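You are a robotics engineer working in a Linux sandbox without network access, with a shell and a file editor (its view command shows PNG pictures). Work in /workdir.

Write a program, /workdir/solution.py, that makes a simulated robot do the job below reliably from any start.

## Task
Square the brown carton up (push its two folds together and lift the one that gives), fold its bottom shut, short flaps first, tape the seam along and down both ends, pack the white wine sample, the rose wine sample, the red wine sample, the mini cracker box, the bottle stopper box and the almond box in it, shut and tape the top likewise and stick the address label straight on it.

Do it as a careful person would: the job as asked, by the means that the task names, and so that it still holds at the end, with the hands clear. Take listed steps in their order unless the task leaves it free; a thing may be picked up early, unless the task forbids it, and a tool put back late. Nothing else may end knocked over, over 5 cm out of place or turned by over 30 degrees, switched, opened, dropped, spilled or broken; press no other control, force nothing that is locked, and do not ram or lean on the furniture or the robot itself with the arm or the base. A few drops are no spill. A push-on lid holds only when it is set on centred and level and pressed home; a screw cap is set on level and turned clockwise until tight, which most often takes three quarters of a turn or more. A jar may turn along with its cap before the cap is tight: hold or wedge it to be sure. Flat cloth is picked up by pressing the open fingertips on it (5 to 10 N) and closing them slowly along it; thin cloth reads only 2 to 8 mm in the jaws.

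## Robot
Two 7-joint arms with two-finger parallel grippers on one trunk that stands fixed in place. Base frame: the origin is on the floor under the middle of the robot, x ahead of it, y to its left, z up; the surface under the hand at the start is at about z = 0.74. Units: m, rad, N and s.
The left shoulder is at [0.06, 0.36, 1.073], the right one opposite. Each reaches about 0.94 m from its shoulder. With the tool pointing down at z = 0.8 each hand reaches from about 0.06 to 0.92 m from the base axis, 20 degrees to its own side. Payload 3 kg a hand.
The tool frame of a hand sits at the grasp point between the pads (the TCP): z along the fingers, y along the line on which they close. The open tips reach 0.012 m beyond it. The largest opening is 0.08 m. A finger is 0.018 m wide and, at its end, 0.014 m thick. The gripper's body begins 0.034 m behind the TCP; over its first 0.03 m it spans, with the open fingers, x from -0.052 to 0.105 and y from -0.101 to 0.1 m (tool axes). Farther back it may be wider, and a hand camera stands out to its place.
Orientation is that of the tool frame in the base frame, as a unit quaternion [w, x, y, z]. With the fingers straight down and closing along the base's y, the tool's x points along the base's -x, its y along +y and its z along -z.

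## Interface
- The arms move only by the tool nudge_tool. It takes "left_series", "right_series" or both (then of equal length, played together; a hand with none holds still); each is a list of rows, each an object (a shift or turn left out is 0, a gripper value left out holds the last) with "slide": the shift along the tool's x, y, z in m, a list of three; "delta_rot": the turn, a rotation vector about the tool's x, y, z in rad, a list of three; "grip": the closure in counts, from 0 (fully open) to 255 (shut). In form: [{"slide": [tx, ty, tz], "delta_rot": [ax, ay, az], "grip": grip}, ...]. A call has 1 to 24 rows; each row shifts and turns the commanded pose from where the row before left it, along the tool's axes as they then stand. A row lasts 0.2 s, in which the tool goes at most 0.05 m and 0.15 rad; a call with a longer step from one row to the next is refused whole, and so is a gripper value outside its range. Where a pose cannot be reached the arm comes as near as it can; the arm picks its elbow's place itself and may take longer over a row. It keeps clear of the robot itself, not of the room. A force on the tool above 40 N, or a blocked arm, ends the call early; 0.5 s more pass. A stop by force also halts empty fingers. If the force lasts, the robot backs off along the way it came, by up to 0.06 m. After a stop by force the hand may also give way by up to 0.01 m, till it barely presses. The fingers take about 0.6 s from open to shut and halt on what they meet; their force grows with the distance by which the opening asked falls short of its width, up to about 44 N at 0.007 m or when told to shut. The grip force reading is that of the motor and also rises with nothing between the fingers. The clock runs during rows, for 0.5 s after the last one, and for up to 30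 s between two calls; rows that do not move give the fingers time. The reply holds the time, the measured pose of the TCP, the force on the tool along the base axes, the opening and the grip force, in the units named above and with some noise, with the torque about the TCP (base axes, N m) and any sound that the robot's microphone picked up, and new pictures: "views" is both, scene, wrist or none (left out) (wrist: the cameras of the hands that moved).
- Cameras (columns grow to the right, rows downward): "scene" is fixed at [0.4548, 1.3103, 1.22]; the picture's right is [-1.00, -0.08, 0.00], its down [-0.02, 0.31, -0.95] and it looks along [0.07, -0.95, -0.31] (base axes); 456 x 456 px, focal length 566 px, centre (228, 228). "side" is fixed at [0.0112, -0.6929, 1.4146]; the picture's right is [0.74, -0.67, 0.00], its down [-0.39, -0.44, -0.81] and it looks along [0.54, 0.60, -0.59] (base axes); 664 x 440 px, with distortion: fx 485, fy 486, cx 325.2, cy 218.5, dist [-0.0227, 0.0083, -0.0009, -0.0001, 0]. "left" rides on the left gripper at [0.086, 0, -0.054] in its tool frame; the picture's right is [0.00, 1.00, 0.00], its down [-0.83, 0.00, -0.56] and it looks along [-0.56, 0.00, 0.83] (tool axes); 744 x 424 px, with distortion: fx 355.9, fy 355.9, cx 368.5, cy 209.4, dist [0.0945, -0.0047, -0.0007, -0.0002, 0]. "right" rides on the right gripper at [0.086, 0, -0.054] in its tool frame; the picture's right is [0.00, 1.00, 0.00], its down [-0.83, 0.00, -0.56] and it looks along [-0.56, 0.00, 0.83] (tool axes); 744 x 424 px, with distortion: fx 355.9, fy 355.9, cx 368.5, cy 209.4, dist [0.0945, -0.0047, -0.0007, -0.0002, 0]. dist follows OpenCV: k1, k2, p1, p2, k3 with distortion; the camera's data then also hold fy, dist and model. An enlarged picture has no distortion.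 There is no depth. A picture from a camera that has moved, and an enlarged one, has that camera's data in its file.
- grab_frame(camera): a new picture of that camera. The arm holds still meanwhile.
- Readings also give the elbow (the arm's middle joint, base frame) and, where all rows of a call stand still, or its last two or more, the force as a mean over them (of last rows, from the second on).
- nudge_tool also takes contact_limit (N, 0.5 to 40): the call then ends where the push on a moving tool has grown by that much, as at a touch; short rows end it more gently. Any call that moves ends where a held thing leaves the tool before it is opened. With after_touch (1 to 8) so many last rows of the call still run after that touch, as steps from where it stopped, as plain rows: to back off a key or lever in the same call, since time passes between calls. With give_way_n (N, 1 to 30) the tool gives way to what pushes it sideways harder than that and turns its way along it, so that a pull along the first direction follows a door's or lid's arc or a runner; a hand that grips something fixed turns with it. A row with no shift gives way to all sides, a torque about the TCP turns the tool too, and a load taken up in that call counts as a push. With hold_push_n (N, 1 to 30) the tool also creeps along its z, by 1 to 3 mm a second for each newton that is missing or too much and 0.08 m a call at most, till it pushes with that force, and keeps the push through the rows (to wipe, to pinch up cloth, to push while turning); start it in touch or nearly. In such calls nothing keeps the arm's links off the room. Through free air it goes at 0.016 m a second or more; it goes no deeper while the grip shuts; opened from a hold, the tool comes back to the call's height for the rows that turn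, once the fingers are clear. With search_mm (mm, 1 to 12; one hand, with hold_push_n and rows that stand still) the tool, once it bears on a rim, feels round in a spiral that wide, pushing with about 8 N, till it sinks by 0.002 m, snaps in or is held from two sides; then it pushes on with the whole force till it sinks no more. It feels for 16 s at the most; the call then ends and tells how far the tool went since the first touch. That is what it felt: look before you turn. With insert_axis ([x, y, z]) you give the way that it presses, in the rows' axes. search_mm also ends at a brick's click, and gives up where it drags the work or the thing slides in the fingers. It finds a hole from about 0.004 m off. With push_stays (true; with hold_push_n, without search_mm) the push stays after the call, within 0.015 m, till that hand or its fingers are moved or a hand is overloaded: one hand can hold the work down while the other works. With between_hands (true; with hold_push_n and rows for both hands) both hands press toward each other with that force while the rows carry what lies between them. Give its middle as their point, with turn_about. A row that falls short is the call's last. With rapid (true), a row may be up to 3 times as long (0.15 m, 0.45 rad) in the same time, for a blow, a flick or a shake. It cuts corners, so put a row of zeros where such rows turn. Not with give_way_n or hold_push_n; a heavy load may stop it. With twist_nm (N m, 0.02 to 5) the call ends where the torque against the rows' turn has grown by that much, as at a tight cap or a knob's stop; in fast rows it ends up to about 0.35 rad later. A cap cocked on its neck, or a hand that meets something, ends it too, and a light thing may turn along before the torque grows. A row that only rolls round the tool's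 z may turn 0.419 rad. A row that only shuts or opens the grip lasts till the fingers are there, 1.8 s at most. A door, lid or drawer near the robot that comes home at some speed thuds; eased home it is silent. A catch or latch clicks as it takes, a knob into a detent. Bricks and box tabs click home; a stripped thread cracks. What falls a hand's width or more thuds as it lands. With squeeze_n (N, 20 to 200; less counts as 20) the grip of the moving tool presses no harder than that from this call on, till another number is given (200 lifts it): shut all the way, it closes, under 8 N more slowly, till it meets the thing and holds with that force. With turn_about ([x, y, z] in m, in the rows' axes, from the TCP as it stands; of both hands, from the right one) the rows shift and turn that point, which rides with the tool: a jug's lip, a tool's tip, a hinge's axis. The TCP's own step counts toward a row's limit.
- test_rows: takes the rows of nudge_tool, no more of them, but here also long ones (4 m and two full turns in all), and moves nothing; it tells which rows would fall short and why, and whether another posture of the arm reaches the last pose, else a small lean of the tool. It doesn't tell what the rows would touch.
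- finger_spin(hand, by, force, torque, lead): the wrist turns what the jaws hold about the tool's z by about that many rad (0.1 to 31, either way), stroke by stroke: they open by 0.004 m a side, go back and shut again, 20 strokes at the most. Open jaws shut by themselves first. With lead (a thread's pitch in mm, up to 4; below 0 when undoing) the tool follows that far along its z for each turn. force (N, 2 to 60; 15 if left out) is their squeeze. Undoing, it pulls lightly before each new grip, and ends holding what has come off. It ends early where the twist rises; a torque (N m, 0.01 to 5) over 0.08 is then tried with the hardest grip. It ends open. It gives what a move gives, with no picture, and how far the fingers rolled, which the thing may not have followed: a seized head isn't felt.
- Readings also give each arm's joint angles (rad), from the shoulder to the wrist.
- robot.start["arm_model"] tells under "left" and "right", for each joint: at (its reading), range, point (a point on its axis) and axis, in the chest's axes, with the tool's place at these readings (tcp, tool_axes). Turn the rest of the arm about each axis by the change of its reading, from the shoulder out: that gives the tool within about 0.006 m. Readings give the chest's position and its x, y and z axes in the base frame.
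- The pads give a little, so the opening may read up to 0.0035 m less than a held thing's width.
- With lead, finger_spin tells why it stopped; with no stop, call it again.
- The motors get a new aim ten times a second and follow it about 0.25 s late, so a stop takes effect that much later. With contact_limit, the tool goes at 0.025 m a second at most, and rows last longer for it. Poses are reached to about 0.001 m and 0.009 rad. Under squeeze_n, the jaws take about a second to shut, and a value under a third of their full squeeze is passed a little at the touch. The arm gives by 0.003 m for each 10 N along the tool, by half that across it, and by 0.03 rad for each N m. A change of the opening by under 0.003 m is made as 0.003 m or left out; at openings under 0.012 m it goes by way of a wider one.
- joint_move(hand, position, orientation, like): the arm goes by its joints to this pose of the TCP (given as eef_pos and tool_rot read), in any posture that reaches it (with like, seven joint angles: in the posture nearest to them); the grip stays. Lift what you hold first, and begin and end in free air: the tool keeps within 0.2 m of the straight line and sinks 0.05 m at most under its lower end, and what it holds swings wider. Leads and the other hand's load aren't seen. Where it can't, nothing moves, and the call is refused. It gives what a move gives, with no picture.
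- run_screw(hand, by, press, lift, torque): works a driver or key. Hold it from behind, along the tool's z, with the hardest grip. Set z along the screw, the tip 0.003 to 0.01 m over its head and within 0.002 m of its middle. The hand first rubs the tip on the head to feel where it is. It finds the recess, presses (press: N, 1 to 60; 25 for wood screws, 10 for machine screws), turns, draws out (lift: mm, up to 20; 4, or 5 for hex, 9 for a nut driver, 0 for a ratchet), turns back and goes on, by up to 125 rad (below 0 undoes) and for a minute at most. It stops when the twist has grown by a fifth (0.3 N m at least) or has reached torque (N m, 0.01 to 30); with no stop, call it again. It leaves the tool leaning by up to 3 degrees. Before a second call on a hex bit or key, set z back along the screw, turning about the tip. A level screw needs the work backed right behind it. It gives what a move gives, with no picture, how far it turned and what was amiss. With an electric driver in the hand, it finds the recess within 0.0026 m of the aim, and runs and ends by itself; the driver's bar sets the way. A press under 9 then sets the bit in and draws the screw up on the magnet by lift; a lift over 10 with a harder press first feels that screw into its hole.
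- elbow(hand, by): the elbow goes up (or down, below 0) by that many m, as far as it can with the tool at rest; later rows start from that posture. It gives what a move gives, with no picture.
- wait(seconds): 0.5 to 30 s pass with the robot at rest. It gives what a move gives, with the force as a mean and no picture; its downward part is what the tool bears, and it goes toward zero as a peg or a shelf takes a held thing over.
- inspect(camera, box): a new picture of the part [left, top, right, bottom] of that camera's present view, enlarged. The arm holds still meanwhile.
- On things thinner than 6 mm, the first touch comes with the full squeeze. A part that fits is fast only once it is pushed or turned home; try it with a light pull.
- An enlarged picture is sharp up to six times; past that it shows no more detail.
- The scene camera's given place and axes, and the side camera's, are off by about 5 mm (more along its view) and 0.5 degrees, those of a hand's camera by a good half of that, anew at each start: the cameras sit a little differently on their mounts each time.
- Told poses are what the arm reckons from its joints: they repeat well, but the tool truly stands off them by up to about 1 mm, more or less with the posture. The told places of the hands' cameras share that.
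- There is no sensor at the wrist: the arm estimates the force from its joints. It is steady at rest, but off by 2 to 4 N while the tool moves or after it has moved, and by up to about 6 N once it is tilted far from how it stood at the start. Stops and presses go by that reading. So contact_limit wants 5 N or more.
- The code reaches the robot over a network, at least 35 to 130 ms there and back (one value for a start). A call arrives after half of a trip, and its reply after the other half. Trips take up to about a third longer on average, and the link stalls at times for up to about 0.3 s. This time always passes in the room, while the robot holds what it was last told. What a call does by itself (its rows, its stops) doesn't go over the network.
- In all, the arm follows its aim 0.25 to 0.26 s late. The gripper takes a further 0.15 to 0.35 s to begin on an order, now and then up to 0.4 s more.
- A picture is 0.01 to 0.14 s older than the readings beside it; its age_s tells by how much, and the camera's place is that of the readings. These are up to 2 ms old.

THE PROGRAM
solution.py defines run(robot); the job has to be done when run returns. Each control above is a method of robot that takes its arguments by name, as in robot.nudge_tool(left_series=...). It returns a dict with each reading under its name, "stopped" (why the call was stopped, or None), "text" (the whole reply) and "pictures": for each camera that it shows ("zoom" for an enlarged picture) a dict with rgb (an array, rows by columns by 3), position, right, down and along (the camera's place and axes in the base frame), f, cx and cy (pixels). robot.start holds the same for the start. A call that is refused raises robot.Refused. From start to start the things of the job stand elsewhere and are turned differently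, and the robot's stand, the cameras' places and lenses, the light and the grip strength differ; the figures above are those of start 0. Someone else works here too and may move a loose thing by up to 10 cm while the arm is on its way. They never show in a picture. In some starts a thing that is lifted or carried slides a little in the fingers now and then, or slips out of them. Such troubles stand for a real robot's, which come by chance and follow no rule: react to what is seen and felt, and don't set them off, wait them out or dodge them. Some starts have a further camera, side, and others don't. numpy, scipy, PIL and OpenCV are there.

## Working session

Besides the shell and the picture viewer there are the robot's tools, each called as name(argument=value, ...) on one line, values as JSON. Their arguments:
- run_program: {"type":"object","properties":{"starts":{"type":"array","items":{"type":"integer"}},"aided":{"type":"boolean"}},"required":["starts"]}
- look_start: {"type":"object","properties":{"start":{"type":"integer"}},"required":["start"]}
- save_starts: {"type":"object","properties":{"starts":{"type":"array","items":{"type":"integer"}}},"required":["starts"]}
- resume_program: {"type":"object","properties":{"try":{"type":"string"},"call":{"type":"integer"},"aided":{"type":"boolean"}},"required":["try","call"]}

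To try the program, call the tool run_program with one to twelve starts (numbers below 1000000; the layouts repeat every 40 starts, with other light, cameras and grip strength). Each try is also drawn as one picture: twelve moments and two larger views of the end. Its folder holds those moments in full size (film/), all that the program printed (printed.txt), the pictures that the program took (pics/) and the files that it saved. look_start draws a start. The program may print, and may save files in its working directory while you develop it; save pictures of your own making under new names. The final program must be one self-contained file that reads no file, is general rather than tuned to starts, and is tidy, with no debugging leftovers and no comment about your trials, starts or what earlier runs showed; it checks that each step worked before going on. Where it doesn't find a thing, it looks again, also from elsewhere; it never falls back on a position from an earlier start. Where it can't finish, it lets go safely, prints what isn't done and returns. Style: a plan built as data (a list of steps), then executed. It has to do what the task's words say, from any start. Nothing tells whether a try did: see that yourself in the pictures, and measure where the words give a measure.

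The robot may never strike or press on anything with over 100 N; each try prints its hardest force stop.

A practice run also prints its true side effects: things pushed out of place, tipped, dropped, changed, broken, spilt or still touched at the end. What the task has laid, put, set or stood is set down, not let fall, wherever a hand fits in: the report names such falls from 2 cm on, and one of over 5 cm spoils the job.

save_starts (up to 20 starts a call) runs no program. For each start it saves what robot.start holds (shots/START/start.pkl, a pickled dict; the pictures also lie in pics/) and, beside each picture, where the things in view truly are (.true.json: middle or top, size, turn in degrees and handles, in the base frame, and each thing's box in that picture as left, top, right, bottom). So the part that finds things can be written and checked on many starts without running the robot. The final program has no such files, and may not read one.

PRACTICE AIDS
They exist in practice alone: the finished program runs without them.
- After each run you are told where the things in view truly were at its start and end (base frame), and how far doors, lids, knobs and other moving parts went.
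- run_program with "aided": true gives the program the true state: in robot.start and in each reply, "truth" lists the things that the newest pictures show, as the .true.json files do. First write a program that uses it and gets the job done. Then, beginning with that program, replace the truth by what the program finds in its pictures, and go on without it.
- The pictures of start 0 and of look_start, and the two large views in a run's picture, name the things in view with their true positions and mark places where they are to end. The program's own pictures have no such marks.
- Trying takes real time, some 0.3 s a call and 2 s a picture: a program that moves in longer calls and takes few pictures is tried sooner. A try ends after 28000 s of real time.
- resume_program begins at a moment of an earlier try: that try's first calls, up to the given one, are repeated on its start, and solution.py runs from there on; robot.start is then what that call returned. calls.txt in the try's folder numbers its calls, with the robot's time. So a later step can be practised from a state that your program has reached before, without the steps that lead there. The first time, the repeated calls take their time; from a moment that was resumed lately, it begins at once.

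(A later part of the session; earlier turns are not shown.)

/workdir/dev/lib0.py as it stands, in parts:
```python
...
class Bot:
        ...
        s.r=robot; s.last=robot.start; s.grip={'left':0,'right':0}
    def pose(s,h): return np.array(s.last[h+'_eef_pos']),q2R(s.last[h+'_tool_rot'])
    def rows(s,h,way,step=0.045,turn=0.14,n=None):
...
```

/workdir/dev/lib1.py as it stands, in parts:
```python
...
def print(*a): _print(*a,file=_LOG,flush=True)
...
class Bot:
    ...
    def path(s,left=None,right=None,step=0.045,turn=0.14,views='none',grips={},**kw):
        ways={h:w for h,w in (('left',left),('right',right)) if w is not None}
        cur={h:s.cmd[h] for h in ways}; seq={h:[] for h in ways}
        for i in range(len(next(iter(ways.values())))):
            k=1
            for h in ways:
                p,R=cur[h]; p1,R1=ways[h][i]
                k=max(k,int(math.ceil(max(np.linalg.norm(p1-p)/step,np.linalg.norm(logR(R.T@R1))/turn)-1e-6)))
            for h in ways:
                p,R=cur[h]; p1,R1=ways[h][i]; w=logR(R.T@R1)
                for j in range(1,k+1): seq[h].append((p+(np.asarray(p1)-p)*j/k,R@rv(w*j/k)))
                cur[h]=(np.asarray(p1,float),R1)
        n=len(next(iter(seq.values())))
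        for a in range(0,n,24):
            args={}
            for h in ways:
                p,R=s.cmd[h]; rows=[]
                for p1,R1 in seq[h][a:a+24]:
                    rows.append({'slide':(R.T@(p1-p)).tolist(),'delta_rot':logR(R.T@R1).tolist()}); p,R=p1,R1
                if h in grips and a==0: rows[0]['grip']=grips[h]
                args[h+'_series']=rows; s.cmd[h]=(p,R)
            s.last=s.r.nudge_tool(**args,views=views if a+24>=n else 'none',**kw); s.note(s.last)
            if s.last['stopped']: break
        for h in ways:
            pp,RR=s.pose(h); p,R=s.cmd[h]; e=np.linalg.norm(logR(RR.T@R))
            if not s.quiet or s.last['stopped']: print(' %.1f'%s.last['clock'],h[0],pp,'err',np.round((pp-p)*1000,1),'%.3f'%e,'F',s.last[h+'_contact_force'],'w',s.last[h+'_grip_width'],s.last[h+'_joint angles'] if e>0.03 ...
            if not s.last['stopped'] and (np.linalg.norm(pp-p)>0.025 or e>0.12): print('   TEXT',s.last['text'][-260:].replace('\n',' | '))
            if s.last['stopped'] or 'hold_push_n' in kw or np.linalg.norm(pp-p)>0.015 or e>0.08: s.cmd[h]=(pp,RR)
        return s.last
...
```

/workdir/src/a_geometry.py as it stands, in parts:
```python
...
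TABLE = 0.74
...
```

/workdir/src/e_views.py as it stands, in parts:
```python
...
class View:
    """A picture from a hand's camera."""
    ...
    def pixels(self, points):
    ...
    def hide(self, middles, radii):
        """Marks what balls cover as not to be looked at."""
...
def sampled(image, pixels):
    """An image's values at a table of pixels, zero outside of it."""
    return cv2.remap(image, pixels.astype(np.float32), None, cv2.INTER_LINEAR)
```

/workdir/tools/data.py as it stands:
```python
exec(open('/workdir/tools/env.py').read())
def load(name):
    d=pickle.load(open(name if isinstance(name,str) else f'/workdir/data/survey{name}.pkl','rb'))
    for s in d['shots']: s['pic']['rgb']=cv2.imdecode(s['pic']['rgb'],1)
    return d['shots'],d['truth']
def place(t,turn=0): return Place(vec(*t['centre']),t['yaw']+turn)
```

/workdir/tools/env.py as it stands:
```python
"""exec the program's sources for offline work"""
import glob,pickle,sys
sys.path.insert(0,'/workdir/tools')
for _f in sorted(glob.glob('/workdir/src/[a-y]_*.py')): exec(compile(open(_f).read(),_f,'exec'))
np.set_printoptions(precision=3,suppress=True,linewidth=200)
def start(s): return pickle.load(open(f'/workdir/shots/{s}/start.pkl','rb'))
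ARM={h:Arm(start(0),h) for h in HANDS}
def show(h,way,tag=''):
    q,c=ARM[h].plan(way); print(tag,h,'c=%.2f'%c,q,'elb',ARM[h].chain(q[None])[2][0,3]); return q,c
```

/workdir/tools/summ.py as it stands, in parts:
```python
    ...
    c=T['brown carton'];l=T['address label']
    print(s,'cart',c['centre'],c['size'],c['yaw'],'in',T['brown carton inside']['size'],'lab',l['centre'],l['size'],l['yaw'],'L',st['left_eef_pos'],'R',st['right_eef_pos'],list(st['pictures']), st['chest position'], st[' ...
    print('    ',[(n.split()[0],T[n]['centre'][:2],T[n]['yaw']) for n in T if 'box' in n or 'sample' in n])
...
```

```bash
cd /workdir && ls . tools dev data | head -150
```

```text
.:
data
dev
pics
runs
shots
solution.py
src
start0
tools
view

data:
survey0.pkl
survey1.pkl
survey10.pkl
survey11.pkl
survey12.pkl
survey13.pkl
survey14.pkl
survey15.pkl
survey16.pkl
survey17.pkl
survey18.pkl
survey19.pkl
survey2.pkl
survey20.pkl
survey21.pkl
survey22.pkl
survey23.pkl
survey24.pkl
survey25.pkl
survey26.pkl
survey27.pkl
survey28.pkl
survey29.pkl
survey3.pkl
survey4.pkl
survey5.pkl
survey6.pkl
survey7.pkl
survey8.pkl
survey9.pkl

dev:
common.py
e1.py
e10.py
e11.py
e12.py
e13.py
e14.py
e15.py
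e16.py
e17.py
e18.py
e19.py
e2.py
e20.py
e3.py
e4.py
e5.py
e6.py
e7.py
e8.py
e9.py
lib0.py
lib1.py
x1.py
x_card.py
x_crack.py
x_drop.py
x_slip.py
x_survey.py
x_tilt.py
x_wrist.py

tools:
build.py
data.py
env.py
k1.py
kin.py
last.sh
lay.py
ortho.py
sheet.py
summ.py
tri.py
```

```bash
cd /workdir && cat dev/x_survey.py tools/sheet.py tools/last.sh tools/lay.py && cat > /tmp/v0.py <<'E'
exec(open('/workdir/tools/data.py').read())
shots,truth=load(7)
for s in shots: print(s['hand'],s['tag'],s['pic']['position'])
for k,v in truth.items(): print(k,{a:b for a,b in v.items() if a not in('name','box')})
ims=[s['pic']['rgb'] for s in shots]
ims=[cv2.resize(i,(496,283),interpolation=cv2.INTER_AREA) for i in ims]
while len(ims)%4: ims.append(ims[0]*0)
cv2.imwrite('/workdir/view/a.png',np.vstack([np.hstack(ims[i:i+4]) for i in range(0,len(ims),4)])[...,::-1])
E
python3 /tmp/v0.py | cut -c1-330
```

```text
def exp(job):
    rig = job.rig
    shots = []
    def snap(hand, tag):
        r = ROBOT.grab_frame(camera=hand); new = note(r)
        pic = dict(r['pictures'][hand]); pic['rgb'] = cv2.imencode('.png', pic['rgb'])[1]
        shots.append(dict(hand=hand, tag=tag, pic=pic, truth=new, reading={k: v for k, v in rig.reading.items() if k.startswith(('left', 'right'))}))
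    def looking(hand, x, y, z, yaw, tilt):
        way = heading(SIDE[hand] * yaw)
        return vec(x, SIDE[hand] * y, z), leaning(way, tilt, -way)
    try:
        rig.follow({h: [(at_height(rig.aim[h][0], 1.15), rig.aim[h][1])] for h in HANDS})
        for k, st in enumerate([(0.5, 0.25, 1.22, 0, 15), (0.62, 0.5, 1.1, -60, 5), (0.52, 0.52, 1.2, 20, 20), (0.58, 0.25, 1.12, 60, 20)]):
            rig.follow({h: [looking(h, *st)] for h in HANDS})
            for h in HANDS: snap(h, 'survey%d' % k)
        rig.follow({h: [REST[h]] for h in HANDS})
        g = TRUTH['red tape gun']; rig.move(RIGHT, moved(gun_grasp(Place(vec(*g['centre']), g['yaw'])), 0.22 * UP)); snap(RIGHT, 'gun')
        g = TRUTH['address label']; rig.move(RIGHT, (vec(*g['centre']) + 0.16 * UP - 0.04 * AHEAD, aimed(-UP, -AHEAD))); snap(RIGHT, 'label')
        rig.move(RIGHT, REST[RIGHT])
        for item in ITEMS:
            t = TRUTH[item.name]; c = vec(*t['centre']); out = at_height(c - rig.arms[LEFT].points[1], 0)
            p = at_height(c - unit(out) * max(0, np.linalg.norm(out) - 0.7), 0.93 if c[0] < 0.75 or c[1] > 0.45 else 1.05)
            rig.move(LEFT, (p, aimed(-UP, -heading(wrap(t['yaw'], 180) if np.linalg.norm(out) < 0.72 else bearing(out))))); snap(LEFT, item.name)
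    finally:
        pickle.dump(dict(shots=shots, truth=TRUTH), open('shots.pkl', 'wb'))
import sys, cv2, numpy as np
def sheet(files, out, cols=3, w=600, labels=None):
    ims=[]
    for i,f in enumerate(files):
        im=cv2.imread(f) if isinstance(f,str) else f
        if im is None: im=np.zeros((100,160,3),np.uint8)
        s=w/im.shape[1]
        im=cv2.resize(im,None,fx=s,fy=s,interpolation=cv2.INTER_AREA if s<1 else cv2.INTER_CUBIC)
        lab=labels[i] if labels else (f[-28:] if isinstance(f,str) else str(i))
        cv2.putText(im,lab,(4,14),0,0.45,(0,255,255),1)
        ims.append(im)
    rows=[]
    for r in range(0,len(ims),cols):
        row=ims[r:r+cols]; h=max(i.shape[0] for i in row)
        canvas=np.zeros((h,w*cols,3),np.uint8)
        for c,i in enumerate(row): canvas[:i.shape[0],c*w:c*w+i.shape[1]]=i[:,:w]
        rows.append(canvas)
    cv2.imwrite(out,np.vstack(rows))
if __name__=='__main__':
    sheet(sys.argv[4:],sys.argv[1],int(sys.argv[2]),int(sys.argv[3]))
#!/bin/bash
# last.sh [cols] [run]  (lines starting with '.' are quiet moves)
R=$(ls -d /workdir/runs/${2}*|tail -1); echo $R; grep -v '^\.' $R/log.txt | cut -c1-${1:-150}
import json,glob,numpy as np,math,cv2
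def things(s):
    T={}
    for f in glob.glob(f'/workdir/shots/{s}/pics/*.true.json'):
        d=json.load(open(f)); d=d['things'] if isinstance(d,dict) else d
        for t in d: T[t['name']]=t
    return T
def rect(c,yaw,l,w,off=(0,0)):
    a=math.radians(yaw); X=np.array([math.cos(a),math.sin(a)]); Y=np.array([-X[1],X[0]]); c=np.array(c[:2])+off[0]*X+off[1]*Y
    return np.array([c+i*l/2*X+j*w/2*Y for i,j in ((1,1),(1,-1),(-1,-1),(-1,1))])
def polys(s):
    T=things(s); P={}
    for n,t in T.items():
        if n=='brown carton': P['carton']=rect(t['centre'],t['yaw'],0.41,0.275,(0.085,0))
        elif 'carton' in n: continue
        elif n=='address label': P['feeder']=rect(t['centre'],t['yaw'],0.12,0.15,(0,0.015))
        elif 'gun' in n: P['gun']=rect(t['centre'],t['yaw'],0.31,0.125)
        else: P[n]=rect(t['centre'],t['yaw'],*t['size'][:2])
    return P
if __name__=='__main__':
    ims=[]
    for s in range(30):
        im=np.full((200,300,3),255,np.uint8); f=lambda p:np.int32(np.c_[(0.75-p[:,1])*200,(1.1-p[:,0])*200])
        for x in (0.3,0.6,0.9): cv2.line(im,(0,int((1.1-x)*200)),(300,int((1.1-x)*200)),(220,220,220))
        for y in (-.3,0,.3): cv2.line(im,(int((.75-y)*200),0),(int((.75-y)*200),200),(220,220,220))
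        for n,p in polys(s).items():
            cv2.polylines(im,[f(p)],True,{'carton':(0,100,200),'gun':(0,0,255),'feeder':(0,0,0)}.get(n,(0,150,0)),1,cv2.LINE_AA)
            if n=='carton': cv2.line(im,*map(tuple,f(p)[:2].tolist()),(255,0,0),2)
        cv2.putText(im,str(s),(3,14),0,0.5,(0,0,0)); cv2.rectangle(im,(0,0),(299,199),(0,0,0)); ims.append(im)
    cv2.imwrite('/workdir/view/a.png',np.vstack([np.hstack(ims[i*5:i*5+5]) for i in range(6)]))
left survey0 [0.431 0.25  1.294]
right survey0 [ 0.431 -0.25   1.296]
left survey1 [0.58  0.571 1.16 ]
right survey1 [ 0.578 -0.572  1.163]
left survey2 [0.461 0.498 1.281]
right survey2 [ 0.461 -0.497  1.282]
left survey3 [0.546 0.196 1.202]
right survey3 [ 0.549 -0.195  1.202]
right gun [ 0.446 -0.416  1.058]
right label [ 0.411 -0.574  1.03 ]
left white wine sample [0.551 0.379 0.986]
left rose wine sample [0.609 0.085 1.104]
left red wine sample [0.632 0.224 0.985]
left mini cracker box [0.535 0.327 0.984]
left bottle stopper box [0.391 0.049 0.986]
left almond box [0.651 0.373 0.985]
brown carton {'centre': [0.593, 0.025, 0.742], 'size': [0.24, 0.101, 0.004], 'yaw': -100.0, 'tilt': 0, 'foot_top_z': [0.74, 0.743]}
white wine sample {'centre': [0.623, 0.329, 0.758], 'size': [0.1, 0.036, 0.036], 'yaw': -35.0, 'tilt': 0, 'foot_top_z': [0.74, 0.776]}
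brown carton inside {'top': [0.549, 0.032, 0.828], 'size': [0.228, 0.158], 'yaw': -100.0}
rose wine sample {'centre': [0.821, -0.024, 0.758], 'size': [0.1, 0.036, 0.036], 'yaw': 86.0, 'tilt': 0, 'foot_top_z': [0.74, 0.776]}
red wine sample {'centre': [0.719, 0.226, 0.758], 'size': [0.1, 0.036, 0.036], 'yaw': 1.0, 'tilt': 0, 'foot_top_z': [0.74, 0.776]}
mini cracker box {'centre': [0.539, 0.413, 0.757], 'size': [0.085, 0.042, 0.034], 'yaw': 88.0, 'tilt': 0, 'foot_top_z': [0.74, 0.774]}
bottle stopper box {'centre': [0.423, 0.128, 0.756], 'size': [0.072, 0.032, 0.032], 'yaw': 70.0, 'tilt': 0, 'foot_top_z': [0.74, 0.772]}
almond box {'centre': [0.734, 0.352, 0.755], 'size': [0.068, 0.042, 0.03], 'yaw': 167.0, 'tilt': 0, 'foot_top_z': [0.74, 0.77]}
address label {'centre': [0.539, -0.576, 0.815], 'size': [0.076, 0.114, 0.0], 'yaw': -90.0, 'tilt': 0, 'foot_top_z': [0.814, 0.816]}
brown carton back bottom flap {'centre': [0.471, -0.126, 0.752], 'handles': [[0.43, -0.158, 0.752]], 'moves': 'turns', 'axis': [-0.18, -0.98, 0.0], 'pivot': [0.513, -0.134, 0.752], 'now': 0.0, 'shut_open': [90.0, 0.0]}
brown carton back wall {'centre': [0.563, -0.143, 0.752], 'moves': 'turns', 'axis': [-0.98, 0.18, 0.0], 'pivot': [0.542, -0.261, 0.75], 'now': 178.0, 'shut_open': [90.0, 0.0]}
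brown carton right bottom flap {'centre': [0.468, -0.161, 0.745], 'handles': [[0.439, -0.128, 0.744]], 'moves': 'turns', 'axis': [0.18, 0.98, -0.03], 'pivot': [0.511, -0.169, 0.745], 'now': -0.0, 'shut_open': [90.0, 0.0]}
brown carton right wall {'centre': [0.557, -0.177, 0.745], 'moves': 'turns', 'axis': [-0.98, 0.18, 0.0], 'pivot': [0.572, -0.094, 0.743], 'now': 2.0, 'shut_open': [90.0, 0.0]}
brown carton back top flap {'centre': [0.655, -0.159, 0.752], 'handles': [[0.69, -0.165, 0.752]], 'moves': 'turns', 'axis': [0.18, 0.98, 0.0], 'pivot': [0.613, -0.152, 0.752], 'now': 0.0, 'shut_open': [90.0, 0.0]}
brown carton front bottom flap {'centre': [0.501, 0.041, 0.742], 'handles': [[0.474, 0.086, 0.742]], 'moves': 'turns', 'axis': [0.18, 0.98, 0.0], 'pivot': [0.543, 0.033, 0.742], 'now': 0.0, 'shut_open': [90.0, 0.0]}
brown carton right top flap {'centre': [0.645, -0.193, 0.745], 'handles': [[0.68, -0.199, 0.745]], 'moves': 'turns', 'axis': [-0.18, -0.98, 0.03], 'pivot': [0.603, -0.186, 0.745], 'now': -0.0, 'shut_open': [90.0, 0.0]}
label feeder {'centre': [0.565, -0.576, 0.777], 'size': [0.12, 0.118, 0.075], 'yaw': -90.0, 'tilt': 0, 'foot_top_z': [0.74, 0.815]}
red tape gun {'centre': [0.57, -0.406, 0.769], 'size': [0.307, 0.125, 0.058], 'yaw': -3.0, 'tilt': 0, 'foot_top_z': [0.74, 0.798], 'handles': [[0.476, -0.419, 0.769]]}
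brown carton left wall {'centre': [0.599, 0.059, 0.749], 'moves': 'turns', 'axis': [-0.98, 0.18, 0.0], 'pivot': [0.584, -0.025, 0.75], 'now': 2.0, 'shut_open': [90.0, 0.0]}
brown carton left bottom flap {'centre': [0.511, 0.075, 0.749], 'handles': [[0.472, 0.054, 0.75]], 'moves': 'turns', 'axis': [-0.18, -0.98, 0.03], 'pivot': [0.553, 0.067, 0.749], 'now': 0.0, 'shut_open': [90.0, 0.0]}
brown carton left top flap {'centre': [0.688, 0.043, 0.749], 'handles': [[0.722, 0.037, 0.749]], 'moves': 'turns', 'axis': [0.18, 0.98, -0.03], 'pivot': [0.645, 0.051, 0.749], 'now': 0.0, 'shut_open': [90.0, 0.0]}
brown carton front top flap {'centre': [0.686, 0.008, 0.742], 'handles': [[0.72, 0.002, 0.742]], 'moves': 'turns', 'axis': [-0.18, -0.98, 0.0], 'pivot': [0.643, 0.016, 0.742], 'now': 0.0, 'shut_open': [90.0, 0.0]}
carton leaflet {'centre': [0.974, -0.071, 0.873], 'size': [0.42, 0.193, 0.265], 'yaw': -92.0, 'tilt': 0, 'foot_top_z': [0.74, 1.005]}
```

View /workdir/view/a.png

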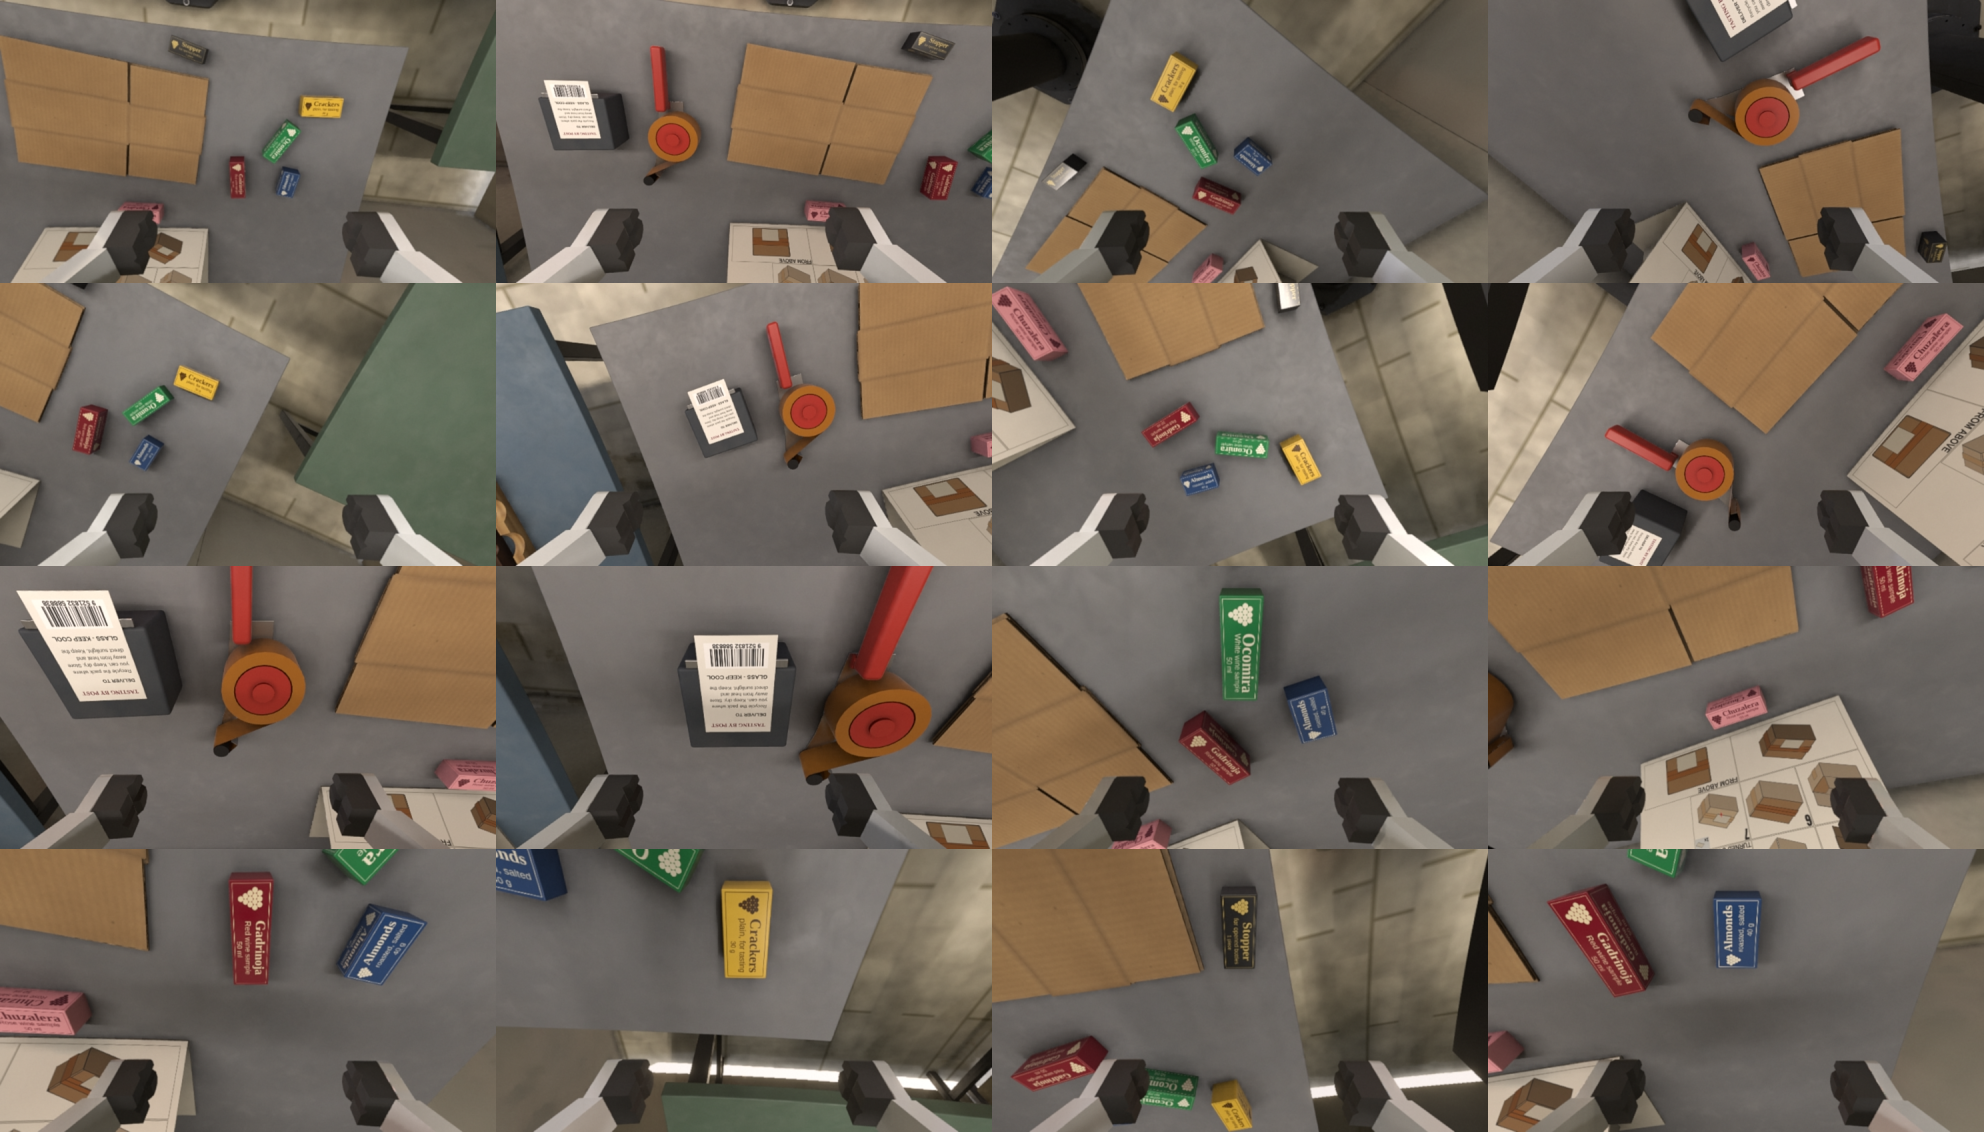

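```bash
cd /workdir && cat > /tmp/v1.py <<'E'
exec(open('/workdir/tools/data.py').read())
def views_of(shots):
    out=[]
    for s in shots:
        v=View(s['hand'],s['pic']); r=s['reading']; h=s['hand']
        w,x,y,z=r[h+'_tool_rot']; R=Rotation.from_quat([x,y,z,w]).as_matrix(); p=np.array(r[h+'_eef_pos'])
        W=r[h+'_grip_width']/2
        B=np.array([[0,sg*(W+o),zz] for sg in(1,-1) for o,zz in((.007,.003),(.009,-.01),(.013,-.022),(.017,-.034))])
        v.hide(p+B@R.T,np.full(8,.009)); out.append(v)
    return out
xs=np.arange(0.1,1.5,0.005); ys=np.arange(-1.1,1.1,0.005)
G=np.stack([*np.meshgrid(xs[::-1],ys[::-1],indexing='ij'),np.full((len(xs),len(ys)),TABLE)],-1)
ims=[]
for n in range(0,24,2):
    shots,truth=load(n); V=views_of(shots[:8]); S=[];Wt=[]
    for v in V:
        px=v.pixels(G); S.append(sampled(v.picture['rgb'],px).astype(float)); Wt.append(sampled(v.clear,px))
    S=np.array(S);Wt=np.array(Wt)[...,None]
    im=((S*Wt).sum(0)/(Wt.sum(0)+1e-6)).astype(np.uint8); cv2.putText(im,str(n),(3,14),0,.5,(255,255,0)); ims.append(im)
v=V[0]; t=(v.picture['rgb']*(0.5+0.5*v.clear[...,None])).astype(np.uint8); ims[-1]=cv2.resize(t,ims[0].shape[1::-1])
cv2.imwrite('/workdir/view/a.png',np.vstack([np.hstack(ims[i:i+4]) for i in range(0,len(ims),4)])[...,::-1])
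E
python3 /tmp/v1.py
```

```text
(no output)
```

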